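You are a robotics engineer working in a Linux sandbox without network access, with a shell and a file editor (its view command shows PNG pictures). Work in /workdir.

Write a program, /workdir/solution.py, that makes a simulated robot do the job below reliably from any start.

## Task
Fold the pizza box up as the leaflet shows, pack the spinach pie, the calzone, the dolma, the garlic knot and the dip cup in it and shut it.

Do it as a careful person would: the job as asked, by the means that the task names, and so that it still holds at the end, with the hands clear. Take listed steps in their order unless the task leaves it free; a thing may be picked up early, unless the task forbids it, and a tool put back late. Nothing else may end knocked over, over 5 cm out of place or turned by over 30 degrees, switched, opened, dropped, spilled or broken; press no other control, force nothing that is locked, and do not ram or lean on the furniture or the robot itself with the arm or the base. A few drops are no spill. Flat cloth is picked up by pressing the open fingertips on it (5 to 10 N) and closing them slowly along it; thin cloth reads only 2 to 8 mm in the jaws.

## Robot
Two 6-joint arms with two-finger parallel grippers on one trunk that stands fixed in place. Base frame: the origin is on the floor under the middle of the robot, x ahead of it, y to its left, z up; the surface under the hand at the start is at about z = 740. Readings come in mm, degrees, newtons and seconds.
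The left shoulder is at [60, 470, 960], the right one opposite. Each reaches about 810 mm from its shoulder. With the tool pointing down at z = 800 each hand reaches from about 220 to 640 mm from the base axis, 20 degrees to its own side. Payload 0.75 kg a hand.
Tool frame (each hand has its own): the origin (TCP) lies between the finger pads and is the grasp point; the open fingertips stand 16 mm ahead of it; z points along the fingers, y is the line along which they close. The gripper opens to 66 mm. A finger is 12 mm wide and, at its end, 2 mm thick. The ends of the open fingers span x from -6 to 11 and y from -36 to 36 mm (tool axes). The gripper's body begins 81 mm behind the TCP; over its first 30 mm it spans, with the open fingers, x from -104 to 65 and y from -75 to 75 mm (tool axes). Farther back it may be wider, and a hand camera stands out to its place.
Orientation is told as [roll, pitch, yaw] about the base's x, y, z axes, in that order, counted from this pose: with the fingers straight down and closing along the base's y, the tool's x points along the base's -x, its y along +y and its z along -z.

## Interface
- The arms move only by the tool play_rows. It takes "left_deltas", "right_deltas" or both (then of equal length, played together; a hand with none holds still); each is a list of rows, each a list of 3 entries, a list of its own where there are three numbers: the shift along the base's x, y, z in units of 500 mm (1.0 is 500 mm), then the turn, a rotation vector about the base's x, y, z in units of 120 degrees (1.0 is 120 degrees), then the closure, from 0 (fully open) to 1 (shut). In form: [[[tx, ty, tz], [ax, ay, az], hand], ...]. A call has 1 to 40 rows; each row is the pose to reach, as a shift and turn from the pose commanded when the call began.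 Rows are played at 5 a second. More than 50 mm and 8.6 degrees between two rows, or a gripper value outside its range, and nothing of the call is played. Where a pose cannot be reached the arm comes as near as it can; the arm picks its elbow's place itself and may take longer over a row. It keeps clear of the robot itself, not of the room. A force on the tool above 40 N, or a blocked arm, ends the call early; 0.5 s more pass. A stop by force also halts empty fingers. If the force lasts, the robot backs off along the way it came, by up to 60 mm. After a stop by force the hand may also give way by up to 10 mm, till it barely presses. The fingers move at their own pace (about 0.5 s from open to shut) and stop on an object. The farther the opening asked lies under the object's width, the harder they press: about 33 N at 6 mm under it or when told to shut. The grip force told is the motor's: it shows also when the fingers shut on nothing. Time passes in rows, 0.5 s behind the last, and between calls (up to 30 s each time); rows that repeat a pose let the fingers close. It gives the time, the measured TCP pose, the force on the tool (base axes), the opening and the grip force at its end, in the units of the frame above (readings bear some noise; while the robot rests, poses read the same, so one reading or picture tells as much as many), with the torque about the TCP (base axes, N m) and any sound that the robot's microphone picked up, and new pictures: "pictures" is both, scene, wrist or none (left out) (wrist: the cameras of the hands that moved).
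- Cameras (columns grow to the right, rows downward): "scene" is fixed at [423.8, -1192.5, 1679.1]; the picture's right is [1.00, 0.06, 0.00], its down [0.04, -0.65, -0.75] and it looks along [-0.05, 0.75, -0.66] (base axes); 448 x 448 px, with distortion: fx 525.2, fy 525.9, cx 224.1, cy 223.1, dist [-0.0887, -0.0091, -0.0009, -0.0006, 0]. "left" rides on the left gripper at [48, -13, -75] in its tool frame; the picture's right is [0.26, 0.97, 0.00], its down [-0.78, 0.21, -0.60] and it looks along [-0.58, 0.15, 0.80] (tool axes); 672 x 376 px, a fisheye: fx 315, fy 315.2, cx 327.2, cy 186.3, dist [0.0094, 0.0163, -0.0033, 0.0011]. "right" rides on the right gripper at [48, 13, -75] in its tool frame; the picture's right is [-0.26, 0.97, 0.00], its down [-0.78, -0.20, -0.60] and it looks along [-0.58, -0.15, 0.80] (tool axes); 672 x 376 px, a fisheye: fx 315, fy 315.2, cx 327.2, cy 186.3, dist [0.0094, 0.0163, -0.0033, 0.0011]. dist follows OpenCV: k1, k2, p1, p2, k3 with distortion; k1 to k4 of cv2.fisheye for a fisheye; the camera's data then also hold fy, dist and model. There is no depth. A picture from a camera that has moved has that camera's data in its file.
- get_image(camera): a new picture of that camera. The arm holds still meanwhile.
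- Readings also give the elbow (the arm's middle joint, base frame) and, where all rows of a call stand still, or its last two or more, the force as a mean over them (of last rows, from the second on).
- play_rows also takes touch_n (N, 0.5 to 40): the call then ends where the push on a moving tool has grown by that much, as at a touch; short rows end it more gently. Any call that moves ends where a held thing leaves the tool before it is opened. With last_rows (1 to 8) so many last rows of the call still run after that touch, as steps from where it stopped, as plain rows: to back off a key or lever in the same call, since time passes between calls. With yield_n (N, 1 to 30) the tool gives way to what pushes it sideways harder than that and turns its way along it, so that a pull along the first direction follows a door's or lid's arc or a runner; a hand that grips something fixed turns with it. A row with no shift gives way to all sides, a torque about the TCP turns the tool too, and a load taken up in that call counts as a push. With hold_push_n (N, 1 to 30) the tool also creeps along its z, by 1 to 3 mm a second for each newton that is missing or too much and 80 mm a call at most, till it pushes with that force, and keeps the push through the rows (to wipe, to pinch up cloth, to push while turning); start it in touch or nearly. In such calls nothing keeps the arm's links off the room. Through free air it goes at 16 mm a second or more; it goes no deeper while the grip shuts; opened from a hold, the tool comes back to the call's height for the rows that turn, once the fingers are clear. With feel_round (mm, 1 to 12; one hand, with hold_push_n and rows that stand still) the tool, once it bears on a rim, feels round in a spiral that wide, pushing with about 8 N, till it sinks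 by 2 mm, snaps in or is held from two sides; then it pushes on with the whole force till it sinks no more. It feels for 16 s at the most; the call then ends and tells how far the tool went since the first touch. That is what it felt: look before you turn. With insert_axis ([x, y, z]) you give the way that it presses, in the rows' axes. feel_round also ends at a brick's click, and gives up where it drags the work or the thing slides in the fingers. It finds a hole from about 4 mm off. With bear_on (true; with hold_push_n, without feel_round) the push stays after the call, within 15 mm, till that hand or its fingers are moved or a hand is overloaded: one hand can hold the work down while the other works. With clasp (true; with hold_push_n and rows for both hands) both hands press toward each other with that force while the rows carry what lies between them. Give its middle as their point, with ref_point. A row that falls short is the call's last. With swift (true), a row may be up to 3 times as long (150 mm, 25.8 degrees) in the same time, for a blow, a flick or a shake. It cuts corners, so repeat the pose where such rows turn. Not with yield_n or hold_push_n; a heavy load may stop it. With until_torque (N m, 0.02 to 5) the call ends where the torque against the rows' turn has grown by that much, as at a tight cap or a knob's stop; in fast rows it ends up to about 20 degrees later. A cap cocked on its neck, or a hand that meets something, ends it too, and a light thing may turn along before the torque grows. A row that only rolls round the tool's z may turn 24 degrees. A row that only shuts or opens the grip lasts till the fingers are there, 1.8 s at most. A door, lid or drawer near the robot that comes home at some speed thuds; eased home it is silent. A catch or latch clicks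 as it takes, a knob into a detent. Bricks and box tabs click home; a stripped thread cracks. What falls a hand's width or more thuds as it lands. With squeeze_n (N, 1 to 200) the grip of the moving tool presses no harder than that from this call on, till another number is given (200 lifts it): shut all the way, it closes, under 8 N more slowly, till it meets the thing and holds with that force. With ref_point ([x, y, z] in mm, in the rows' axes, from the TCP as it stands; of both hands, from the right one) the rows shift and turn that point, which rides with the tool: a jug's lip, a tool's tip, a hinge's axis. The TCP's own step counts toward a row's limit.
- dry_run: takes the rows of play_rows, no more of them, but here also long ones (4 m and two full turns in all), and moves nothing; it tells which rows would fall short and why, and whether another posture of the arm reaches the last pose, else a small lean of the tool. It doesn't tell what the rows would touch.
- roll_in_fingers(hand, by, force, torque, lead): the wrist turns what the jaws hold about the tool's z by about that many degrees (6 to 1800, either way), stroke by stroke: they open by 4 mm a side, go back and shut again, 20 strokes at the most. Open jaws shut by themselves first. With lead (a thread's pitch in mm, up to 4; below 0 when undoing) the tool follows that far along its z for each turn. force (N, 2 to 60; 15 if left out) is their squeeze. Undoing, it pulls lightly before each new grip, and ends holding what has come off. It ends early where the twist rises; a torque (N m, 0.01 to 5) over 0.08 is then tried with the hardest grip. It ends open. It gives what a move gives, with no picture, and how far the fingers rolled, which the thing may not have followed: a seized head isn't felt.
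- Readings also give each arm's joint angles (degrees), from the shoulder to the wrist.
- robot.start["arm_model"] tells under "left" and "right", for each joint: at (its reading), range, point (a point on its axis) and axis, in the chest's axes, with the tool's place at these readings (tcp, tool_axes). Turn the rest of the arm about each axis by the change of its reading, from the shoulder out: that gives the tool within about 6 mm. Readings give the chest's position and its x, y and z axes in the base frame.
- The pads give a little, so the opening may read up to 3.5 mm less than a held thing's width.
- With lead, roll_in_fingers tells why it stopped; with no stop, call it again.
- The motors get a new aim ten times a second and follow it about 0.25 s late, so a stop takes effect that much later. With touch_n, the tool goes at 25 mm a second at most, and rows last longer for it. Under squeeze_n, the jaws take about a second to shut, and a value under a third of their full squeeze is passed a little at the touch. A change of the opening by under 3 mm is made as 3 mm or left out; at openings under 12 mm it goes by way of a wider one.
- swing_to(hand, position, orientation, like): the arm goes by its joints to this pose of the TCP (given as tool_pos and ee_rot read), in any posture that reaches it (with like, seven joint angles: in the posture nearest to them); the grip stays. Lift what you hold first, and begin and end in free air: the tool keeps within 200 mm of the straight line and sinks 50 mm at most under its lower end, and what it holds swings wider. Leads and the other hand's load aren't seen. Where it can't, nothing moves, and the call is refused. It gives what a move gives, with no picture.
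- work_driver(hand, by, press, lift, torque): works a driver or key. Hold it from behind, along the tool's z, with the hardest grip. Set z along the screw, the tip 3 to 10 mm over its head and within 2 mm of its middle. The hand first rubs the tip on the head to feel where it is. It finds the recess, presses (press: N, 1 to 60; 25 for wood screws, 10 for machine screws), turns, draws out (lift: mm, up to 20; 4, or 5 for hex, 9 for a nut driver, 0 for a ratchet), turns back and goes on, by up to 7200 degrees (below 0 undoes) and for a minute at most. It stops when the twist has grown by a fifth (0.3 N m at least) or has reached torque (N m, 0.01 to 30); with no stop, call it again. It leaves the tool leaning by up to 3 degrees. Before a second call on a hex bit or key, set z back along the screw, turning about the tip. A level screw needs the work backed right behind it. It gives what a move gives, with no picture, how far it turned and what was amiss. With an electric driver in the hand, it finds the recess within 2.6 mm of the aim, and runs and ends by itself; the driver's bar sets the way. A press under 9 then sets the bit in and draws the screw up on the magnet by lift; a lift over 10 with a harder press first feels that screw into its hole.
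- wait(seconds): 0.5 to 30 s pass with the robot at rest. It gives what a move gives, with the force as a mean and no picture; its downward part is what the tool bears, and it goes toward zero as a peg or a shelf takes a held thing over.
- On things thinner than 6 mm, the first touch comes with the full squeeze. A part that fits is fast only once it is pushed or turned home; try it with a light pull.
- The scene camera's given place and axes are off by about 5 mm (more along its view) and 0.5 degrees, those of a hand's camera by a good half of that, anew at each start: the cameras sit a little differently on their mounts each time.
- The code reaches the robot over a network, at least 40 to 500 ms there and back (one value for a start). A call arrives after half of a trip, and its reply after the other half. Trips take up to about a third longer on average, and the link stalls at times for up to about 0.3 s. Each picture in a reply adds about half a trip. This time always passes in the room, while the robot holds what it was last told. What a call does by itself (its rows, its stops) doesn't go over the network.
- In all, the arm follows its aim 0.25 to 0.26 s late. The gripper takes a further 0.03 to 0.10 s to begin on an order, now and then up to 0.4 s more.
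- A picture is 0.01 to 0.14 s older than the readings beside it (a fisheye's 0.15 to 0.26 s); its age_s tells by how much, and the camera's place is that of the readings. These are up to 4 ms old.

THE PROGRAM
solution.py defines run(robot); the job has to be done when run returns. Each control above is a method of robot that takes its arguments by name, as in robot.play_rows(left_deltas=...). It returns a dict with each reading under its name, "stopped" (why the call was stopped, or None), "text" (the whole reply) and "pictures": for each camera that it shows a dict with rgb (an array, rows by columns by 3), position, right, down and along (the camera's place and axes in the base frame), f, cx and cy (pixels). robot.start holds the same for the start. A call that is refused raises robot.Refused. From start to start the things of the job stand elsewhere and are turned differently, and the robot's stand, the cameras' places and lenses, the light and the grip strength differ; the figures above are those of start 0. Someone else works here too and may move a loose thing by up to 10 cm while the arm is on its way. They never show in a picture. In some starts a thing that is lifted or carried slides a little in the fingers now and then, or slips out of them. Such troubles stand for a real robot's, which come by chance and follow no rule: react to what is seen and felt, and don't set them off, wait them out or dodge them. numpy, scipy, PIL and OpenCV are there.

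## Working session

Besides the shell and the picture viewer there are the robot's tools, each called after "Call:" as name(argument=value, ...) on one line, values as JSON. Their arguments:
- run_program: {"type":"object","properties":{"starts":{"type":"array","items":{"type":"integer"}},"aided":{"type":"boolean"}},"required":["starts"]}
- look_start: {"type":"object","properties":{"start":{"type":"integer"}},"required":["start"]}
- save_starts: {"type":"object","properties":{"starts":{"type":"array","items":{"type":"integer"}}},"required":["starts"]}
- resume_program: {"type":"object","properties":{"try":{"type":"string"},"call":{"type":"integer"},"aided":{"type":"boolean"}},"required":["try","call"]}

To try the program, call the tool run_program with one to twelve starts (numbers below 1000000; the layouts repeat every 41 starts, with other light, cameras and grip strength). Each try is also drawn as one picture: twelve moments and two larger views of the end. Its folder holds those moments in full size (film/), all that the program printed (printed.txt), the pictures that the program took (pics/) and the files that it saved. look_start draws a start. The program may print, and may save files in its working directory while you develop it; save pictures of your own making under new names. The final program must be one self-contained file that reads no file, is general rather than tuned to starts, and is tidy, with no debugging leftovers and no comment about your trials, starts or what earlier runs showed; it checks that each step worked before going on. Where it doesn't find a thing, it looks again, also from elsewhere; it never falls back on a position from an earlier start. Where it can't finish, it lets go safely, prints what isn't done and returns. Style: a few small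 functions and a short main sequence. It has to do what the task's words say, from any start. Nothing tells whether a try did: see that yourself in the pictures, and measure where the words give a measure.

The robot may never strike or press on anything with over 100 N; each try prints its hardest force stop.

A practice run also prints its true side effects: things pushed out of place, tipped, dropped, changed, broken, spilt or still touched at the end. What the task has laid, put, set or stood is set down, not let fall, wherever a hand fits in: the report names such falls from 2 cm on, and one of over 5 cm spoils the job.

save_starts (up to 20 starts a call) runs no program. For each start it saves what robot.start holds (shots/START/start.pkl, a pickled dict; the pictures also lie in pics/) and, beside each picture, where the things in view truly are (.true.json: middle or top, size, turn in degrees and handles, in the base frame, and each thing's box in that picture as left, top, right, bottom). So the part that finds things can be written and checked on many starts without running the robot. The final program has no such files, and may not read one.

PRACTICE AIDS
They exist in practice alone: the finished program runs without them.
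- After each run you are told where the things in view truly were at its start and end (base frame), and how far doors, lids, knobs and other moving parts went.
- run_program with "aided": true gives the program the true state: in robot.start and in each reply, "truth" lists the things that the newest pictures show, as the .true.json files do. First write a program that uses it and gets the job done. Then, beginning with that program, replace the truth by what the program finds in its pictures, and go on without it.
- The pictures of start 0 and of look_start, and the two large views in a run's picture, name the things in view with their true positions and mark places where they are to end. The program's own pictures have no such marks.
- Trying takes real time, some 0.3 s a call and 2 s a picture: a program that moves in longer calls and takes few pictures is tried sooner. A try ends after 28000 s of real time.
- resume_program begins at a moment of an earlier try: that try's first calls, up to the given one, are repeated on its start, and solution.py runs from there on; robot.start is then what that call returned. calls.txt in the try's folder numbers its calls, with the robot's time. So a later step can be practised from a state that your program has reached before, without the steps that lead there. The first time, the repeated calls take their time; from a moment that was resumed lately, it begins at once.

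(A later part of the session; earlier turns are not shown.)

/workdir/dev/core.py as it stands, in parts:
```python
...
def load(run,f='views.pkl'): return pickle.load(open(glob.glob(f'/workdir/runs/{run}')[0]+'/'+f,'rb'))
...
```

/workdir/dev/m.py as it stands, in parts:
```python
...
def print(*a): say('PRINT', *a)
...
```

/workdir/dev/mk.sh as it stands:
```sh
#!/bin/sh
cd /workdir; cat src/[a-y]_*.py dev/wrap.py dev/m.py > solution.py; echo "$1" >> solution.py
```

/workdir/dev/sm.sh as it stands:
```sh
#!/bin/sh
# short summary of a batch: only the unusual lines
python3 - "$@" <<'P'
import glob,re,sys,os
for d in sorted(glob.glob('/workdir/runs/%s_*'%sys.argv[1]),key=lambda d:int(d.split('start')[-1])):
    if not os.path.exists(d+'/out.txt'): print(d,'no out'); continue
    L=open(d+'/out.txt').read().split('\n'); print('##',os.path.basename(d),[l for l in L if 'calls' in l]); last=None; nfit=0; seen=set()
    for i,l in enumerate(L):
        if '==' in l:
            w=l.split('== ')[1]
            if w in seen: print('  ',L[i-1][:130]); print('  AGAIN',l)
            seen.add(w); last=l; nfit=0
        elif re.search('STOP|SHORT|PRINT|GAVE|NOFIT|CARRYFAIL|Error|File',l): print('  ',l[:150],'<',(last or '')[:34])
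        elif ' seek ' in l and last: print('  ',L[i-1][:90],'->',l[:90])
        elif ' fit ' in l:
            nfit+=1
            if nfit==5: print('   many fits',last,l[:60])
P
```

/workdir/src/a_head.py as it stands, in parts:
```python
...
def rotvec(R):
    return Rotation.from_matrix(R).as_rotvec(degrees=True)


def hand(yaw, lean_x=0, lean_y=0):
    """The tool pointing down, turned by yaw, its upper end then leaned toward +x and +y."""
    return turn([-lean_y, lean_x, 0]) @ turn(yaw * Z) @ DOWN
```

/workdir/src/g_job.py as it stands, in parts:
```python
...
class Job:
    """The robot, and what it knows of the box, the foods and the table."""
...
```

```bash
cd /workdir; sh dev/sm.sh 065; python3 dev/fl.py 065; nproc
```

```text
## 065_start1 ['465 calls 1120 s real']
   256 STOP stopped in row 18 (right hand): the force on the tool passed its limit at 44 N (the readings are from after th < 243 == fold the flap up
   PRINT fold the flap up: stopped in row 18 (right hand): the force on the tool passed its limit at 44 N (the readings are from after the stop); the com < 243 == fold the flap up
   265 fit 576 0.000 [368 131 -1.] [ 4.3 2.2 -0.8] flap=14/14
  AGAIN 265 == fold the flap up
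   415 fit 620 0.000 [391 27 -1.] [ 3 2.8 -0.4]
  AGAIN 415 == pack the calzone
## 065_start3 ['460 calls 1130 s real']
   304 fit 447 0.000 [411 141 2.] [-2.1 -0.1 -0.5] Nwg=40/40
  AGAIN 304 == fold the near wing up
## 065_start6 ['482 calls 1160 s real']
   79 STOP stopped in row 17 (left hand): the force on the tool passed its limit at 40 N (the readings are from after the < 35 == bring the blank within reach
   PRINT bring the blank within reach: stopped in row 17 (left hand): the force on the tool passed its limit at 40 N (the readings are from after the sto < 35 == bring the blank within reach
   88 fit 390 0.000 [394 93 2.] [0.3 5.9 0.4]
  AGAIN 88 == bring the blank within reach
   357 SHORT left hand out of reach, approached as far as the arm can: row 4 (row 4: the arm would meet the robot's body; short by 10.0 mm and 0.0 degree < 352 == pack the dip cup
   360 CARRYFAIL dip c l cost 13 [343 55 -1.] w 66.0 < 352 == pack the dip cup
   360 CARRYFAIL dip c l cost 13 [343 55 -1.] w 66.0 -> 375 seek ('dip ', 239, -484, 0)
   378 fit 558 0.000 [390 27 -1.] [2.2 5.1 0.8] nfe=85/90
  AGAIN 378 == pack the dip cup
   383 SHORT left hand out of reach, approached as far as the arm can: row 3 (row 3: the arm would meet the robot's body; short by 4.0 mm and 0.0 degrees < 378 == pack the dip cup
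   386 CARRYFAIL dip c l cost 13 [343 55 -1.] w 66.0 < 378 == pack the dip cup
   386 CARRYFAIL dip c l cost 13 [343 55 -1.] w 66.0 -> 401 seek ('dip ', 239, -484, 0)
   404 fit 558 0.000 [390 27 -1.] [2.1 5.1 0.7] nfe=85/90
  AGAIN 404 == pack the dip cup
   409 SHORT left hand out of reach, approached as far as the arm can: row 3 (row 3: the arm would meet the robot's body; short by 4.0 mm and 0.0 degrees < 404 == pack the dip cup
   412 CARRYFAIL dip c l cost 13 [343 55 -1.] w 66.0 < 404 == pack the dip cup
   412 CARRYFAIL dip c l cost 13 [343 55 -1.] w 66.0 -> 427 seek ('dip ', 238, -484, 0)
   430 fit 563 0.000 [390 27 -1.] [2.1 5 0.8] nfe=85/90
  AGAIN 430 == pack the dip cup
   435 SHORT left hand out of reach, approached as far as the arm can: row 3 (row 3: the arm would meet the robot's body; short by 3.0 mm and 0.0 degrees < 430 == pack the dip cup
   438 CARRYFAIL dip c l cost 13 [343 55 -1.] w 65.6 < 430 == pack the dip cup
   438 CARRYFAIL dip c l cost 13 [343 55 -1.] w 65.6 -> 453 seek ('dip ', 238, -484, 0)
   456 fit 560 0.000 [390 27 -1.] [2.1 5.1 0.7] nfe=85/90
  AGAIN 456 == pack the dip cup
   461 SHORT left hand out of reach, approached as far as the arm can: row 3 (row 3: the arm would meet the robot's body; short by 4.0 mm and 0.0 degrees < 456 == pack the dip cup
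   464 CARRYFAIL dip c l cost 13 [343 55 -1.] w 65.8 < 456 == pack the dip cup
   464 CARRYFAIL dip c l cost 13 [343 55 -1.] w 65.8 -> 479 seek ('dip ', 238, -484, 0)
   GAVE UP could not pack the dip cup in 5 tries < 456 == pack the dip cup
## 065_start7 ['554 calls 1297 s real']
   25 CARRYFAIL spina l cost 32 [400 464 0.] w 64.3 < 17 == bring the blank within reach
   25 CARRYFAIL spina l cost 32 [400 464 0.] w 64.3 -> 38 seek ('spin', 266, 283, 345)
   99 NOFIT 172 0.022 [400 135 0.] [ 29.4 16.3 -11.6] < 17 == bring the blank within reach
   many fits 17 == bring the blank within reach 139 fit 407 0.000 [404 136 -0.] [-0.5 -0.6 -0.1]
   157 fit 384 0.001 [404 136 -1.] [-0.4 -0.8 0.3] ns=-1/0 nfe=1/1 nbe=1/0
  AGAIN 157 == fold the near side up
   175 fit 392 0.001 [405 137 -1.] [-0.5 -0.3 0.3] ns=-1/0 nfe=1/1 nbe=1/0
  AGAIN 175 == fold the near side up
   310 fit 388 0.001 [349 137 2.] [-0.7 -1.2 0.3] fw=2/0 wt=-4/1 iw=-1/1
  AGAIN 310 == roll the front wall in
   398 fit 620 0.000 [409 142 2.] [ 0.2 -1.8 -0.1] Nwg=41/40
  AGAIN 398 == fold the near wing up
## 065_start12 ['300 calls 770 s real']
   196 STOP stopped in row 4 (left hand): the held thing left the tool; the commanded pose is now the measured one < 180 == roll the front wall in
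   228 fit 440 0.000 [359 142 1.] [0.1 0.6 0 ] wt=90/86 Fwg=2/0
  AGAIN 228 == fold the far wing up
   246 fit 441 0.000 [359 141 2.] [ 0.1 0.6 -0 ] wt=90/86 Fwg=3/0
  AGAIN 246 == fold the far wing up
   264 fit 436 0.000 [360 141 2.] [0.4 0.8 0 ] wt=90/86 Fwg=3/0
  AGAIN 264 == fold the far wing up
   282 fit 444 0.000 [360 140 2.] [0 0.6 0.2] wt=90/85 Fwg=3/0
  AGAIN 282 == fold the far wing up
   GAVE UP could not fold the far wing up in 5 tries < 282 == fold the far wing up
## 065_start19 ['464 calls 1137 s real']
   many fits 17 == bring the blank within reach 92 fit 468 0.001 [400 133 -1.] [ 2 -3.3 0.1]
   261 fit 581 0.000 [363 145 -0.] [ 2.1 -3.8 -0.4] flap=-2/4
  AGAIN 261 == fold the flap up
   410 STOP stopped in row 5 (left hand): the held thing left the tool; the commanded pose is now the measured one < 400 == pack the calzone
   410 CARRYFAIL calzo l cost 0 [363 71 179.] w 23.0 < 400 == pack the calzone
   PRINT pack the calzone: not to be seen: calzone < 400 == pack the calzone
   GAVE UP not to be seen: calzone < 400 == pack the calzone
## 065_start22 ['468 calls 1172 s real']
   66 NOFIT 38 0.120 [400 135 0.] [ 27 26.3 -15 ] < 17 == bring the blank within reach
   many fits 17 == bring the blank within reach 106 fit 429 0.001 [403 135 1.] [-5.2 -1.1 -0.4]
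   302 fit 516 0.000 [410 144 1.] [-5 -3 -0.9] Nwg=64/40
  AGAIN 302 == fold the near wing up
   320 fit 507 0.000 [397 129 0.] [-5 -2.2 -0.2] Nwg=29/30
  AGAIN 320 == fold the near wing up
## 065_start25 ['476 calls 1140 s real']
   74 STOP stopped in row 10 (right hand): the force on the tool passed its limit at 40 N (the readings are from after th < 17 == bring the blank within reach
   PRINT bring the blank within reach: stopped in row 10 (right hand): the force on the tool passed its limit at 40 N (the readings are from after the st < 17 == bring the blank within reach
   83 fit 419 0.001 [420 118 -10.] [ 3.2 2.2 -0.1]
  AGAIN 83 == bring the blank within reach
   319 fit 509 0.000 [409 138 1.] [ 3.2 2 -0.2] nfe=85/90 Nwg=45/42
  AGAIN 319 == fold the near wing up
near side
  1      [4,3,1]    [-4,3,-5]      [1,2,0]      [3,0,3] ns=94/92
  3     [1,5,-2]    [-3,5,-4]      [2,4,0]      [2,1,3] ns=96/94
  6      [3,3,0]    [-4,5,-6]      [2,2,1]      [2,0,2] ns=95/93
  7     [2,4,-1]    [28,14,2]      [0,3,0]    [5,13,-8] ns=-1/0
  7    [24,11,4]    [25,13,2]     [23,8,5]    [5,13,-8] ns=-1/0
  7      [3,3,1]     [0,4,-2]     [1,4,-1]      [4,2,2] ns=94/93
 12     [2,3,-1]    [29,16,2]      [2,3,0]      [2,0,3] ns=94/93
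 19     [3,4,-1]    [27,15,2]      [0,1,0]      [1,0,3] ns=94/92
 22     [1,4,-2]    [-4,4,-5]      [2,3,0]      [1,0,2] ns=96/94
 25     [3,4,-1]    [28,18,2]      [1,2,0]      [1,0,3] ns=94/92
far side
  1     [-1,1,0]      [0,4,0]     [-5,0,1]      [2,0,3] fs=97/95
  3    [-2,1,-1]     [1,3,-2]     [-3,0,0]     [1,-1,3] fs=97/96
  6     [-1,0,0]      [0,1,0]     [-3,0,0]      [2,0,3] fs=97/96
  7    [-2,1,-2]      [0,2,0]     [-4,0,0]      [2,0,4] fs=97/95
 12    [-1,1,-1]     [0,3,-1]     [-3,0,0]     [1,-1,4] fs=97/95
 19    [-2,0,-1]      [0,2,0]     [-4,1,1]      [3,1,4] fs=97/95
 22    [-2,0,-2]     [-1,2,0]     [-4,0,0]     [2,-1,3] fs=98/96
 25     [0,2,-1]      [0,4,0]     [-3,1,1]      [3,2,3] fs=96/94
far wing
  1    [1,-4,-1]    [2,-5,-3]    [-1,-2,0]    [-5,0,-3] Fwg=99/101
  3    [1,-1,-1]    [2,-2,-2]     [-2,0,0]    [-3,2,-2] Fwg=97/98
  6      [0,0,0]    [1,-3,-2]     [-2,0,0]    [-3,2,-1] Fwg=96/97
  7      [0,0,0]    [0,-3,-1]     [-2,0,0]     [-2,2,0] Fwg=95/95
 12  [-31,40,21]  [-30,36,19]  [-30,37,22]   [-4,14,20] Fwg=2/0
 12  [-30,40,21]  [-29,36,19]  [-29,37,21]   [-2,15,24] Fwg=3/0
 12  [-31,40,21]  [-29,36,19]  [-30,37,21]   [-2,15,23] Fwg=3/0
 12  [-30,40,22]  [-30,36,19]  [-29,37,21]   [-2,15,22] Fwg=3/0
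 12  [-30,40,21]  [-30,37,18]  [-30,37,21]   [-2,15,24] Fwg=3/0
 19    [0,-2,-1]    [2,-5,-5]    [-2,-1,1]    [-3,1,-2] Fwg=97/98
 22      [0,1,0]    [0,-3,-3]     [-3,1,0]     [-2,2,0] Fwg=97/97
 25    [0,-3,-2]    [1,-5,-1]     [-2,0,0]    [-4,2,-4] Fwg=102/102
flap
  1    [-4,2,-1]   [-13,25,3]    [-2,-3,0] flap=14/14
  1    [-3,2,-1]    [-1,12,4] flap=71/69
  3    [-3,2,-1]   [-3,-2,-3]     [-2,1,0]    [-1,10,4] flap=68/67
  6    [-3,1,-1]   [-3,-3,-4]     [-2,1,0]    [-1,11,4] flap=65/66
  7    [-4,3,-1]   [-4,-2,-3]     [-3,1,0]    [-1,11,4] flap=69/69
 19     [-7,4,0]   [-14,28,3]    [-2,-2,0]    [-6,12,3] flap=-2/4
 19    [-5,3,-1]    [-6,13,3]    [-7,23,6]    [-3,11,4] flap=72/71
 22     [-4,3,0]   [-4,-3,-5]     [-2,1,0]    [-2,10,4] flap=68/68
 25    [-2,1,-2]   [-2,-1,-1]     [-4,0,0]    [-1,10,4] flap=69/67
near wing
  1    [2,-4,-1]   [-4,-4,-5]     [1,-3,0]      [4,1,1] Nwg=91/93
  3    [2,-4,-1]   [-5,-3,-8]     [0,-3,0]   [-12,1,-8] Nwg=40/40
  3    [24,-8,4]    [4,-6,-2] Nwg=93/94
  6    [1,-3,-1]   [-4,-2,-6]     [1,-3,0]      [3,1,1] Nwg=91/93
  7    [1,-4,-1]   [-5,-4,-8]     [1,-3,0]   [-14,1,-6] Nwg=41/40
  7    [23,-9,4]    [7,-5,-2] Nwg=94/95
 19     [3,-2,0]   [-3,-2,-4]     [1,-3,0]     [4,-1,0] Nwg=96/96
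 22     [2,-3,0]   [-5,-4,-9]     [1,-3,0]   [-11,0,-8] Nwg=64/40
 22    [2,-7,-6] Nwg=29/30
 22    [24,-8,4]    [5,-3,-2] Nwg=94/94
 25    [3,-6,-1]   [-5,-6,-8]    [0,-2,-1]   [-15,3,-7] Nwg=45/42
 25    [24,-9,4]    [6,-5,-2] Nwg=92/94
2
```

```bash
cd /workdir; sed -n 1,60p runs/065_start7/out.txt | cut -c1-150; awk '$1>=139 && $1<=193' runs/065_start7/log.txt | grep -v '^ ' | grep ' F ' | head -50
```

```text
17 fit 1017 0.000 [326 -6 21.] [-3.3 -1.8 0.1]
17 seek ('spin', 294, 338, 350) ('calz', 446, 320, 35) ('dolm', 234, -330, 125) ('garl', 282, -486, 0) ('dip ', 527, 198, 0)
17 == bring the blank within reach
19 see spina [292 338 350.] 0.89 d=2 [-4 -1.] 
25 CARRYFAIL spina l cost 32 [400 464 0.] w 64.3
38 seek ('spin', 266, 283, 345)
40 see dolma [ 232 -333 125.] 0.89 d=4 [-4 -3.] 
50 carry dolma r cost 59 [ 400 -432 90.] w 32.7
51 see dolma [ 399 -434 90.] 0.87 d=2 [-1 0.] 
53 see calzo [445 319 35.] 0.90 d=1 [-2 -2.] 
63 carry calzo l cost 31 [400 464 0.] w 48.9
64 see calzo [400 464 0.] 0.91 d=0 [-2 -2.] 
66 see spina [264 284 345.] 0.91 d=3 [-4 -1.] 
76 carry spina l cost 44 [304 464 0.] w 54.3
77 see spina [304 463 0.] 0.92 d=1 [-4 -2.] 
79 see dip c [527 198 0.] 0.89 d=1 [-4 -3.] 
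89 carry dip c l cost 43 [496 448 0.] w 61.6
90 see dip c [498 448 0.] 0.91 d=2 [-2 -4.] 
99 NOFIT 172 0.022 [400 135 0.] [ 29.4 16.3 -11.6]
99 fit 408 0.000 [367 118 12.] [-3.2 -0.5 0.2]
108 fit 396 0.001 [393 134 3.] [-2.6 -1.5 -0 ]
117 fit 403 0.001 [401 135 -0.] [-2.3 -1.1 0.2]
136 fit 1952 0.001 [404 135 -0.] [-0 -1 0.]
139 fit 407 0.000 [404 136 -0.] [-0.5 -0.6 -0.1]
139 == fold the near side up
157 fit 384 0.001 [404 136 -1.] [-0.4 -0.8 0.3] ns=-1/0 nfe=1/1 nbe=1/0
157 == fold the near side up
175 fit 392 0.001 [405 137 -1.] [-0.5 -0.3 0.3] ns=-1/0 nfe=1/1 nbe=1/0
175 == fold the near side up
193 fit 502 0.000 [406 139 -1.] [-0.3 -0.2 0.1] ns=94/93 nfe=-35/-34 nbe=-34/-34
193 == fold the far side up
202 fit 398 0.001 [362 135 -1.] [-0.5 -0.7 -0.2]
220 fit 412 0.001 [362 137 -1.] [-0.6 -0.8 0.1] fs=97/95 ffe=-41/-42 fbe=-41/-42
220 == fold the near back ear in
233 fit 434 0.001 [363 139 -1.] [-0.8 -1.2 0.4] nbe=94/95
233 == fold the far back ear in
242 fit 418 0.001 [351 131 -0.] [-0.5 -1.2 0.2]
255 fit 438 0.001 [351 133 0.] [-0.3 -1.3 0.2] fbe=94/94
255 == fold the near front ear in
268 fit 397 0.001 [349 135 1.] [-0.4 -1.2 0.1] nfe=90/88
268 == fold the far front ear in
281 fit 389 0.001 [348 136 2.] [-0.5 -1.1 0.3] ffe=90/89
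281 == roll the front wall in
310 fit 388 0.001 [349 137 2.] [-0.7 -1.2 0.3] fw=2/0 wt=-4/1 iw=-1/1
310 == roll the front wall in
335 fit 489 0.001 [351 138 2.] [-0 -1.6 0.3] fw=87/89 wt=90/91 iw=90/88
335 == fold the far wing up
353 fit 450 0.001 [353 136 1.] [ 0 -1.7 -0 ] Fwg=95/95
353 == fold the flap up
371 fit 490 0.000 [354 135 1.] [ 0.4 -1.4 -0.3] flap=69/69
371 == fold the near wing up
380 fit 597 0.000 [401 138 1.] [ 0.8 -0.3 0 ]
398 fit 620 0.000 [409 142 2.] [ 0.2 -1.8 -0.1] Nwg=41/40
398 == fold the near wing up
407 fit 658 0.000 [396 133 0.] [ 0.8 -0.5 -0.2]
419 fit 593 0.000 [396 132 1.] [ 1 -0.1 0.3] Nwg=94/95
419 == centre the box
428 fit 646 0.000 [401 36 -1.] [1.9 0.4 0.2]
437 fit 645 0.000 [390 26 -0.] [2.1 1.2 0.2]
440 fit 649 0.000 [390 26 -0.] [2.2 1.1 0.1]
142 F [-118 5 24.] e[-1.3 -0.9 1 ] F[0 0 0.] w57.8 
143 F [-118 5 12.] e[-1.5 0.1 0.5] F[0 0 0.] w57.8 
144 F [-118 5 4.] e[-3.1 2.4 -2.5] F[ 0 0 -4.] w57.8 
145 F [-112 5 4.] e[ 2.2 4.2 -1.2] F[14 0 -2.] w60.5 
146 F [-99 5 33.] e[27.6 13.7 2.2] F[14 -0 -5.] w57.8 
147 F [-118 5 27.] e[ 0.4 1.1 -0.5] F[0 0 0.] w57.8 
148 F [-115 30 26.] e[-1 0.4 -1.5] F[0 0 0.] w60.8 
149 F [-115 30 14.] e[-0.8 -0.3 1.1] F[0 0 0.] w60.8 
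150 F [-115 30 6.] e[-1.9 1.3 -0.9] F[ 0 0 -4.] w61.0 
151 F [-108 30 6.] e[-0 3.2 -0.3] F[14 0 -2.] w62.9 
152 F [-51 29 21.] e[ 5.2 13.3 -7.7] F[ 7 -0 -13.] w19.4 
154 F [-80 29 76.] e[1.3 0.4 0.4] F[0 0 0.] w19.4 
155 F [ 0 170 170.] e[ 1.1 0.3 -0.3] F[0 0 0.] w65.9 
160 F [-118 5 24.] e[-1.4 1.2 2.3] F[0 0 0.] w57.8 
161 F [-118 5 12.] e[-1.2 1 1.4] F[0 0 0.] w57.8 
162 F [-118 5 4.] e[-2.3 2.9 -2 ] F[ 0 0 -4.] w57.8 
163 F [-112 5 4.] e[24.1 10.7 3.9] F[14 -0 -2.] w57.8 
164 F [-97 5 38.] e[24.8 12.8 2.3] F[14 -0 -5.] w57.8 
165 F [-115 5 33.] e[1.7 0.9 0.6] F[0 0 0.] w57.8 
166 F [-112 30 31.] e[-1.6 1.1 -2.9] F[0 0 0.] w61.0 
167 F [-112 30 19.] e[0.4 0.4 1.1] F[0 0 0.] w61.0 
168 F [-112 30 11.] e[-1.8 3.8 -3.1] F[ 0 0 -4.] w61.0 
169 F [-105 30 11.] e[23.2 8.5 4.7] F[14 -0 -2.] w61.0 
170 F [-43 29 31.] e[ 5.4 12.6 -8.1] F[ 7 0 -13.] w19.7 
172 F [-72 29 86.] e[-0.6 -0.3 -0.1] F[0 0 0.] w19.7 
173 F [ -0 170 170.] e[-0.6 -0.5 0.7] F[0 0 0.] w65.9 
178 F [-118 5 24.] e[-1.6 -0.2 2.6] F[0 0 0.] w58.1 
179 F [-118 5 12.] e[-1.1 -0.6 1.7] F[0 0 0.] w58.1 
180 F [-118 5 4.] e[-3.4 2.9 -2.6] F[ 0 0 -4.] w58.1 
181 F [-112 5 4.] e[3.2 3.4 0.6] F[14 0 -2.] w60.5 
182 F [-98 5 35.] e[ 0.4 3.5 -1.6] F[14 0 -5.] w60.5 
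183 F [-117 5 29.] e[ 0.8 0.2 -0.5] F[0 0 0.] w58.1 
184 F [-114 30 27.] e[-0.8 1.3 -2 ] F[0 0 0.] w61.0 
185 F [-114 30 15.] e[0.3 0.3 1.7] F[0 0 0.] w61.0 
186 F [-114 30 7.] e[-1.4 2.4 -2 ] F[ 0 0 -4.] w61.0 
187 F [-107 30 7.] e[ 1.4 4.5 -0.9] F[14 0 -2.] w61.3 
188 F [-49 29 22.] e[3.9 1.6 2.4] F[ 7 -0 -13.] w20.5 
190 F [-77 29 77.] e[ 0.1 -0.5 0.2] F[0 0 0.] w20.0 
191 F [ -0 170 170.] e[-0.4 -0.6 -0.1] F[0 0 0.] w65.9 
```

```bash
cd /workdir; awk '$1>=284 && $1<=337' runs/065_start7/log.txt | grep -v '^ ' | grep ' F ' | head -50; python3 - <<'P'
import pickle
t=pickle.load(open('/workdir/runs/065_start6/tape.pkl','rb'))
for n,k,r in t:
    if n in(78,79,357,): print(n,r['text'][:1300],'\n')
P
```

```text
284 F [ 0 174 24.] e[-1.9 -1.3 1.7] F[0 0 0.] w58.1 
285 F [ 0 174 12.] e[-1.2 -0.6 1 ] F[0 0 0.] w58.1 
286 F [ 0 174 3.] e[-1 0 0.9] F[0 0 0.] w58.1 
287 F [ 0 169 3.] e[-2.4 -0.5 0.6] F[ 0 -14 0.] w60.5 
288 F [ -0 148 51.] e[ -9.8 -14.7 -0.8] F[ -0 -12 -9.] w58.1 
289 F [ -0 179 54.] e[-0.1 -1.7 0.6] F[0 0 0.] w58.1 
290 F [ -0 196 0.] e[-1.1 4.1 -0.7] F[0 0 0.] w0.0 
291 F [ -0 143 74.] e[-2.2 -3.1 1.2] F[-0 -2 0.] w0.0 
292 F [ -0 103 65.] e[-3.8 -2.8 -0.8] F[ 0 -2 -2.] w59.9 
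293 F [-0 80 53.] e[-3.1 0.8 -1.6] F[-0 -1 -3.] w42.9 
294 F [ 0 85 11.] e[-0.2 9 -2.8] F[ 0 4 -2.] w27.0 
295 F [ 0 85 3.] e[-3.6 5.4 -2.3] F[ 0 0 -7.] w27.5 
296 F [ 0 86 5.] e[-0.5 -0.3 0.1] F[0 0 0.] w27.0 
297 F [ 0 95 4.] e[-2.2 1.4 -1 ] F[ 0 0 -4.] w0.0 
298 F [ 0 94 5.] e[-4.8 3.3 -4.8] F[ 0 0 -10.] w0.0 
299 F [ 0 94 5.] e[-4.9 3.2 -4.6] F[ 0 0 -10.] w0.0 
300 F [ 0 94 5.] e[-5.1 4.6 -4.6] F[ 0 0 -10.] w0.0 
301 F [ 0 94 5.] e[-5.3 4.4 -4.5] F[ 0 0 -10.] w0.0 
302 F [ 0 94 5.] e[-5.6 4.8 -4.6] F[ 0 0 -10.] w0.0 
303 F [-0 93 75.] e[-0.6 -0.2 -0.4] F[0 0 0.] w25.9 
304 F [-0 91 53.] e[-1 -0.1 1.7] F[0 0 0.] w0.0 
305 F [-0 91 52.] e[-10.8 8.5 -14.2] F[ 0 0 -22.] w0.0 
306 F [-0 92 80.] e[-1.4 -0.6 -0.1] F[0 0 0.] w0.0 
307 F [ 0 170 170.] e[ 1.8 -1.9 2.8] F[0 0 0.] w65.9 
313 F [ 0 174 24.] e[-0.2 -1.4 1.2] F[0 0 0.] w57.8 
314 F [ 0 174 12.] e[-0.6 -0.9 1.2] F[0 0 0.] w57.8 
315 F [ 0 174 3.] e[-0.6 -0.7 -0.2] F[0 0 0.] w57.8 
316 F [ -0 169 3.] e[-2.3 -0.5 0.4] F[ 0 -14 0.] w60.5 
317 F [ 0 148 51.] e[-4.2 -8 -0.3] F[ -0 -12 -9.] w58.6 
318 F [ -0 179 54.] e[ 0.3 -1.9 0.6] F[0 0 0.] w58.1 
319 F [ 0 196 0.] e[-2.2 0.6 -0.4] F[0 0 0.] w0.0 
320 F [ 0 143 74.] e[-0.7 0.3 -0.1] F[ 0 -2 0.] w0.0 
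321 F [ 0 103 65.] e[-1.8 -1.7 2 ] F[-0 -2 -2.] w59.7 
322 F [ 0 80 53.] e[-1.7 -2.4 0.8] F[-0 -1 -3.] w44.0 
323 F [-0 85 11.] e[-0.3 2.3 -0.1] F[ 0 4 -2.] w27.3 
324 F [-0 85 3.] e[-0.5 -1.9 -0.7] F[ 0 0 -7.] w27.3 
325 F [-0 86 5.] e[-2.3 -1.6 -0.9] F[0 0 0.] w27.8 
326 F [ 0 95 4.] e[-2 -2 1.4] F[ 0 0 -4.] w8.6 
327 F [-0 94 5.] e[-2.1 0.2 -0 ] F[ 0 0 -10.] w10.8 click, click
328 F [ 0 93 75.] e[-0.5 -0.2 1.3] F[0 0 0.] w25.9 
329 F [-0 91 53.] e[-0.3 -0.5 1.8] F[0 0 0.] w0.0 
330 F [-0 91 52.] e[-2.2 0.6 -2.6] F[ 0 0 -22.] w0.0 
331 F [ 0 92 80.] e[-0.8 -0.9 -1.1] F[0 0 0.] w0.0 
332 F [ -0 170 170.] e[-0.4 -0.8 1.6] F[0 0 0.] w65.6 
336 F [ -35 -230 20.] e[-2.9 0.2 -1.6] F[0 0 0.] w55.6 
337 F [ -35 -230 4.] e[-3 -0.5 -0.7] F[ 0 0 -22.] w55.4 
78 time: 223.2
left_tool_pos: [372.9, 273.2, 757.4]
left_ee_rot: [0.6, -6.8, -94.1]
left_wrist_force: [-2.2, 2.1, 10.0]
left_mean force: [-0.93, 1.15, 9.61]
left_wrist_torque: [0.02, -0.06, 0.03]
left_width: 0.0
left_gripper_force: 25.9
left_joint angles: [29.0, 26.3, 0.0, 118.9, 11.2, 31.9, -74.5]
left_elbow: [223.1, 379.9, 1202.0]
right_tool_pos: [354.4, -3.5, 760.7]
right_ee_rot: [-0.6, -10.7, 89.0]
right_wrist_force: [-0.8, -2.9, 16.8]
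right_mean force: [-0.98, -2.07, 16.32]
right_wrist_torque: [-0.15, 0.09, -0.08]
right_width: 0.0
right_gripper_force: 26.0
right_joint angles: [55.8, 48.4, 0.0, 73.3, 7.0, 49.2, -37.3]
right_elbow: [207.9, -252.1, 1115.0]
left joints allow a turn about the tool's z of: [100.0, -250.0]
chest position: [-0.4, -0.1, 959.9]
chest axes: [[1.0, 0.0, 0.0003], [0.0, 1.0, 0.0001], [-0.0003, -0.0001, 1.0]] 

79 time: 227.1
left_tool_pos: [397.2, 116.6, 756.2]
left_ee_rot: [1.8, -6.5, -92.7]
left_wrist_force: [4.1, -4.5, 1.2]
left_wrist_torque: [0.06, 0.17, 0.0]
left_width: 0.0
left_gripper_force: 0.4
left_joint angles: [44.9, 40.5, 0.0, 90.0, 5.1, 43.9, -51.2]
left_elbow: [229.7, 300.0, 1148.9]
right_tool_pos: [395.3, -164.9, 762.6]
right_ee_rot: [-0.9, -10.6, 89.4]
right_wrist_force: [-4.2, -3.2, 1.6]
right_wrist_torque: [0.09, -0.08, -0.04]
right_width: 0.0
right_gripper_force: 25.6
right_joint angles: [39.0, 34.3, 0.0, 101.7, 12.5, 37.3, -59.9]
right_elbow: [230.0, -333.1, 1174.1]
left joints allow a turn about the tool's z of: [120.0, -220.0]
right joints allow a turn about the tool's z of: [230.0, -110.0]
chest position: [-0.2, -0.1, 959.9]
chest axes: [[1.0, -0.0001, 0.0001], [0.0001, 1.0, 0.0], [-0.0001, 0.0, 1.0]]
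stops so far: 1, the hardest at 40 N
stopped in row 17 (left hand): the force on the tool passed its limit at 40 N (the readings are from after the stop); the commanded pose is now the measured one 

357 time: 1139.4
left_tool_pos: [234.1, 491.3, 785.5]
left_ee_rot: [-1.8, -11.7, 145.4]
left_wrist_force: [1.2, -1.1, 5.2]
left_wrist_torque: [0.1, 0.53, 0.03]
left_width: 66.0
left_gripper_force: 0.1
left_joint angles: [2.0, 4.1, 0.0, 151.7, -14.1, 33.8, 159.5]
left_elbow: [140.7, 467.0, 1255.0]
left hand out of reach, approached as far as the arm can: row 4 (row 4: the arm would meet the robot's body; short by 10.0 mm and 0.0 degrees)
right_tool_pos: [339.1, -417.7, 993.1]
right_ee_rot: [-0.8, 23.5, -1.1]
right_wrist_force: [3.9, 0.9, -0.3]
right_wrist_torque: [0.0, -0.02, -0.02]
right_width: 66.0
right_gripper_force: 0.0
right_joint angles: [8.5, 2.8, 0.0, 102.8, 3.0, 97.9, 9.2]
right_elbow: [133.2, -459.1, 1257.0]
left joints allow a turn about the tool's z of: [40.0, 0.0]
chest position: [0.0, 0.2, 960.3]
chest axes: [[1.0, 0.0, 0.0], [0.0, 1.0, 0.0], [0.0, 0.0, 1.0]]
stops so far: 1, the hardest at 40 N 
```

```bash
cd /workdir; for d in runs/065_*; do echo $d; grep -E 'F\[ *-?0 -14 0.\]|F\[ *-?0 -12 -9.\]| F \[ *-?0 196 0' $d/log.txt; done; grep -h 'F\[0 0 0.\]' runs/065_*/log.txt | python3 -c "
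import sys,re,numpy as np
E=[]
for l in sys.stdin:
    g,e,f=[np.array(x.split(),float) for x in re.findall(r'\[(.*?)\]',l)]
    if g[2]>19: E.append(np.linalg.norm(e))
print(len(E),np.percentile(E,[50,90,99,99.5]),np.sort(E)[-70:].round())"
```

```text
runs/065_start1
195 F [ -0 169 3.] e[-1.9 -1.5 1.5] F[ 0 -14 0.] w60.2 
196 F [ -0 148 51.] e[-5 -7.5 -1.5] F[ 0 -12 -9.] w58.8 
198 F [ -0 196 0.] e[-2.9 1.9 -0.9] F[0 0 0.] w0.0 
runs/065_start12
186 F [ 0 169 3.] e[-0.7 -0.2 0.8] F[ -0 -14 0.] w60.2 
187 F [ -0 148 51.] e[-2.9 -8 -0.4] F[ -0 -12 -9.] w58.8 
189 F [ 0 196 0.] e[-2 1.1 -0.7] F[0 0 0.] w0.0 
runs/065_start19
204 F [ -0 169 3.] e[-0.9 0.5 0.6] F[ 0 -14 0.] w61.1 
205 F [ -0 148 51.] e[-5.8 -9.4 -0.8] F[ 0 -12 -9.] w58.9 
207 F [ 0 196 0.] e[-1.9 2.1 -0.9] F[0 0 0.] w0.0 
runs/065_start22
218 F [ -0 169 3.] e[-0.1 0.5 -0 ] F[ -0 -14 0.] w60.0 
219 F [ 0 148 51.] e[-5.2 -8.8 -0.4] F[ -0 -12 -9.] w58.2 
221 F [ -0 196 0.] e[-2.7 0.5 -0.8] F[0 0 0.] w0.0 
runs/065_start25
226 F [ 0 169 3.] e[-1.3 -0.4 0.2] F[ -0 -14 0.] w59.8 
227 F [ -0 148 51.] e[ -8.8 -16.4 0.2] F[ 0 -12 -9.] w57.8 
229 F [ 0 196 0.] e[-1.5 1.1 -1.3] F[0 0 0.] w0.0 
runs/065_start3
213 F [ 0 169 3.] e[-0.1 0.4 0.2] F[ 0 -14 0.] w60.1 
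214 F [ 0 148 51.] e[ -8.6 -16 0.2] F[ 0 -12 -9.] w58.0 
216 F [ -0 196 0.] e[-2.2 1 -1.1] F[0 0 0.] w0.0 
runs/065_start6
231 F [ 0 169 3.] e[ 0.3 -1.1 1.6] F[ -0 -14 0.] w59.4 
232 F [ -0 148 51.] e[-3.8 -7.2 -0.5] F[ -0 -12 -9.] w58.3 
234 F [ -0 196 0.] e[-1.5 11 -0.2] F[0 0 0.] w0.0 
runs/065_start7
287 F [ 0 169 3.] e[-2.4 -0.5 0.6] F[ 0 -14 0.] w60.5 
288 F [ -0 148 51.] e[ -9.8 -14.7 -0.8] F[ -0 -12 -9.] w58.1 
290 F [ -0 196 0.] e[-1.1 4.1 -0.7] F[0 0 0.] w0.0 
316 F [ -0 169 3.] e[-2.3 -0.5 0.4] F[ 0 -14 0.] w60.5 
317 F [ 0 148 51.] e[-4.2 -8 -0.3] F[ -0 -12 -9.] w58.6 
319 F [ 0 196 0.] e[-2.2 0.6 -0.4] F[0 0 0.] w0.0 
2198 [ 1.52970585  3.1271385  37.06954448 37.83166881] [ 6.  6.  6.  6.  6.  6.  6.  6.  6.  6.  6.  6.  6.  6.  6.  6.  6.  7.
  7.  7.  7.  7.  7.  7.  7.  7.  7.  8.  8. 18. 18. 19. 19. 19. 19. 19.
 19. 20. 20. 36. 37. 37. 37. 37. 37. 37. 37. 37. 37. 37. 37. 37. 37. 38.
 38. 38. 38. 38. 38. 38. 38. 38. 38. 38. 38. 38. 38. 39. 39. 39.]
```

```bash
cd /workdir; grep -h click runs/06[0-5]_*/log.txt runs/05*/log.txt 2>/dev/null | sed 's/.* w[0-9.]* //' | sort | uniq -c
cat > dev/x2.py <<'P'
def run(robot):
    job = Job(robot, robot.start, 1); arm = job.front; rec = []
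    for y in (250, 350, 410, 470, 530, 590):
      for yaw in range(-165, 180, 30):
        for lean in (0, 15, -15):
            R = hand(yaw, lean, 0); p0, R0 = arm.told
            xs = np.arange(320, 185, -5.)
            rows = [[((np.array([x, y, 20]) - p0) / 500).tolist(), (rotvec(R @ R0.T) / 120).tolist(), 0.] for x in xs]
            try: t = robot.dry_run(left_deltas=rows)['text']
            except robot.Refused as e: t = 'REF ' + str(e)
            rec.append((y, yaw, lean, t))
    pickle.dump(rec, open('dry.pkl', 'wb'))
P
sh dev/mk.sh "$(cat dev/x2.py)"
```

```text
     11 click, click
```

Call:
run_program(starts=[0], aided=true)

```text
start 0: the program ran to its end; ended at 62 s after 216 calls; force stops 0; side effects: none; picture: runs/066_start0/film.png
truly, at the start (base frame, mm): pizza box middle [398.0, -18.0, 741.0], turned 173.0 degrees; spinach pie middle [447.0, 289.0, 751.0], turned -113.0 degrees; pizza box inside top [398.0, -20.0, 743.0], turned 173.0 degrees; calzone middle [420.0, 380.0, 751.0], turned -29.0 degrees; dolma middle [316.0, -420.0, 750.0], turned 179.0 degrees; garlic knot middle [314.0, -585.0, 751.0], turned -111.0 degrees; dip cup middle [571.0, 173.0, 752.0], turned -172.0 degrees; pizza box right front ear middle [299.0, 118.0, 741.0], turned to -0.0 degrees (shut 90.0, open 0.0); pizza box front wall middle [414.0, 102.0, 741.0], turned to -0.0 degrees (shut 90.0, open 0.0); pizza box wall top middle [417.0, 130.0, 741.0], turned to -0.0 degrees (shut 90.0, open 0.0); pizza box inner wall middle [421.0, 157.0, 741.0], turned to 0.0 degrees (shut 90.0, open 0.0); pizza box right side middle [283.0, -3.0, 741.0], turned to 0.0 degrees (shut 90.0, open 0.0); pizza box left front ear middle [529.0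, 88.0, 741.0], turned to -0.0 degrees (shut 90.0, open 0.0); pizza box left side middle [513.0, -33.0, 741.0], turned to 0.0 degrees (shut 90.0, open 0.0); pizza box right back ear middle [267.0, -123.0, 741.0], turned to 0.0 degrees (shut 90.0, open 0.0); pizza box back wall middle [382.0, -138.0, 741.0], turned to -0.0 degrees (shut 90.0, open 0.0)
truly, at the end (base frame, mm): pizza box middle [398.0, -18.0, 741.0], turned 173.0 degrees; spinach pie middle [447.0, 289.0, 751.0], turned -113.0 degrees; pizza box inside top [398.0, -20.0, 743.0], turned 173.0 degrees; calzone middle [420.0, 380.0, 751.0], turned -29.0 degrees; dolma middle [316.0, -420.0, 750.0], turned 179.0 degrees; garlic knot middle [314.0, -585.0, 751.0], turned -111.0 degrees; dip cup middle [571.0, 173.0, 752.0], turned -172.0 degrees; pizza box right front ear middle [299.0, 118.0, 741.0], turned to -0.0 degrees (shut 90.0, open 0.0); pizza box front wall middle [414.0, 102.0, 741.0], turned to -0.0 degrees (shut 90.0, open 0.0); pizza box wall top middle [417.0, 130.0, 741.0], turned to -0.0 degrees (shut 90.0, open 0.0); pizza box inner wall middle [421.0, 157.0, 741.0], turned to 0.0 degrees (shut 90.0, open 0.0); pizza box right side middle [283.0, -3.0, 741.0], turned to 0.0 degrees (shut 90.0, open 0.0); pizza box left front ear middle [529.0, 88.0, 741.0], turned to -0.0 degrees (shut 90.0, open 0.0); pizza box left side middle [513.0, -33.0, 741.0], turned to 0.0 degrees (shut 90.0, open 0.0); pizza box right back ear middle [267.0, -123.0, 741.0], turned to 0.0 degrees (shut 90.0, open 0.0); pizza box back wall middle [382.0, -138.0, 741.0], turned to -0.0 degrees (shut 90.0, open 0.0)
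truly, parts that move: pizza box right front ear turns from 90 (shut) to 0 (open) degrees: -0 at the start, -0 to -0 on the way, -0 at the end; pizza box front wall turns from 90 (shut) to 0 (open) degrees: -0 at the start, -0 to -0 on the way, -0 at the end; pizza box wall top turns from 90 (shut) to 0 (open) degrees: -0 at the start, -0 to -0 on the way, -0 at the end; pizza box inner wall turns from 90 (shut) to 0 (open) degrees: 0 at the start, 0 to 0 on the way, 0 at the end; pizza box right side turns from 90 (shut) to 0 (open) degrees: 0 at the start, 0 to 0 on the way, 0 at the end; pizza box left front ear turns from 90 (shut) to 0 (open) degrees: -0 at the start, -0 to -0 on the way, -0 at the end; pizza box left side turns from 90 (shut) to 0 (open) degrees: 0 at the start, 0 to 0 on the way, 0 at the end; pizza box right back ear turns from 90 (shut) to 0 (open) degrees: 0 at the start, 0 to 0 on the way, 0 at the end
```

```bash
cd /workdir; python3 - <<'P'
import pickle,re
rec=pickle.load(open('runs/066_start0/dry.pkl','rb'))
print(rec[110][:3],rec[110][3][:700])
T={}
for y,yaw,lean,t in rec:
    m=re.findall(r'row (\d+)[^;]*?body',t)
    T[y,yaw,lean]=('%3d'%(325-5*int(m[0])) if m else '  -' if 'short' not in t or 'no row' in t else '  ?')
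for lean in(0,15,-15):
    print('lean',lean,' '.join('%4d'%a for a in range(-165,180,30)))
    for y in (250,350,410,470,530,590): print(y,'  ',' '.join(' '+T[y,a,lean] for a in range(-165,180,30)))
P
```

```text
(470, -165, -15) left hand would fall short: row 5, 6, 7, 8, 9, 10, 11, 12, 13, 14, 15, 16, 17, 18, 19, 20, 21, 22, 23, 24, 25, 26, 27 (row 5: the arm would meet the robot's body; short by 7.0 mm and 0.0 degrees; no clear posture reaches the last pose from here)
lean 0 -165 -135 -105  -75  -45  -15   15   45   75  105  135  165
250     210  230  235  235  230  215  215  235  235  235    ?    ?
350     210  230  235  235  235  215  215  235  235  235  240    ?
410     250  230  235  235  235  225  215  235  235  235  250    ?
470     265  240  235  235  235  230  225  235  240  240  245  270
530     270  245  235  235  230  225  225  235  235  240  235  255
590       ?  245  235  235  235  215  190  225  235  235  230  210
lean 15 -165 -135 -105  -75  -45  -15   15   45   75  105  135  165
250     195  215  220  220  220  200  200  220  220  220  220    ?
350     195  215  220  220  220  200  200  220  220  220  220    ?
410     210  215  220  220  220  200  200  220  220  220  220  225
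470     230  215  220  220  220  205  200  220  220  220  220  230
530     230  215  220  220  220  200  200  220  220  220  220  220
590       ?  205  220  220  215  200    -  210  220  220  220  200
lean -15 -165 -135 -105  -75  -45  -15   15   45   75  105  135  165
250     280  255  265  265  255  255  250  255  270    ?    ?    ?
350     280  255  265  265  255  255  250  255  270    ?    ?    ?
410     285  255  265  265  255  255  250  255  270    ?    ?    ?
470     300  270  265    ?  255  255  250  255    ?    ?  280  305
530       ?    ?  265  265  255  255  250  255  270  270  255  295
590       ?    ?    ?  265  255  255  250  235  270  270  255  295
```

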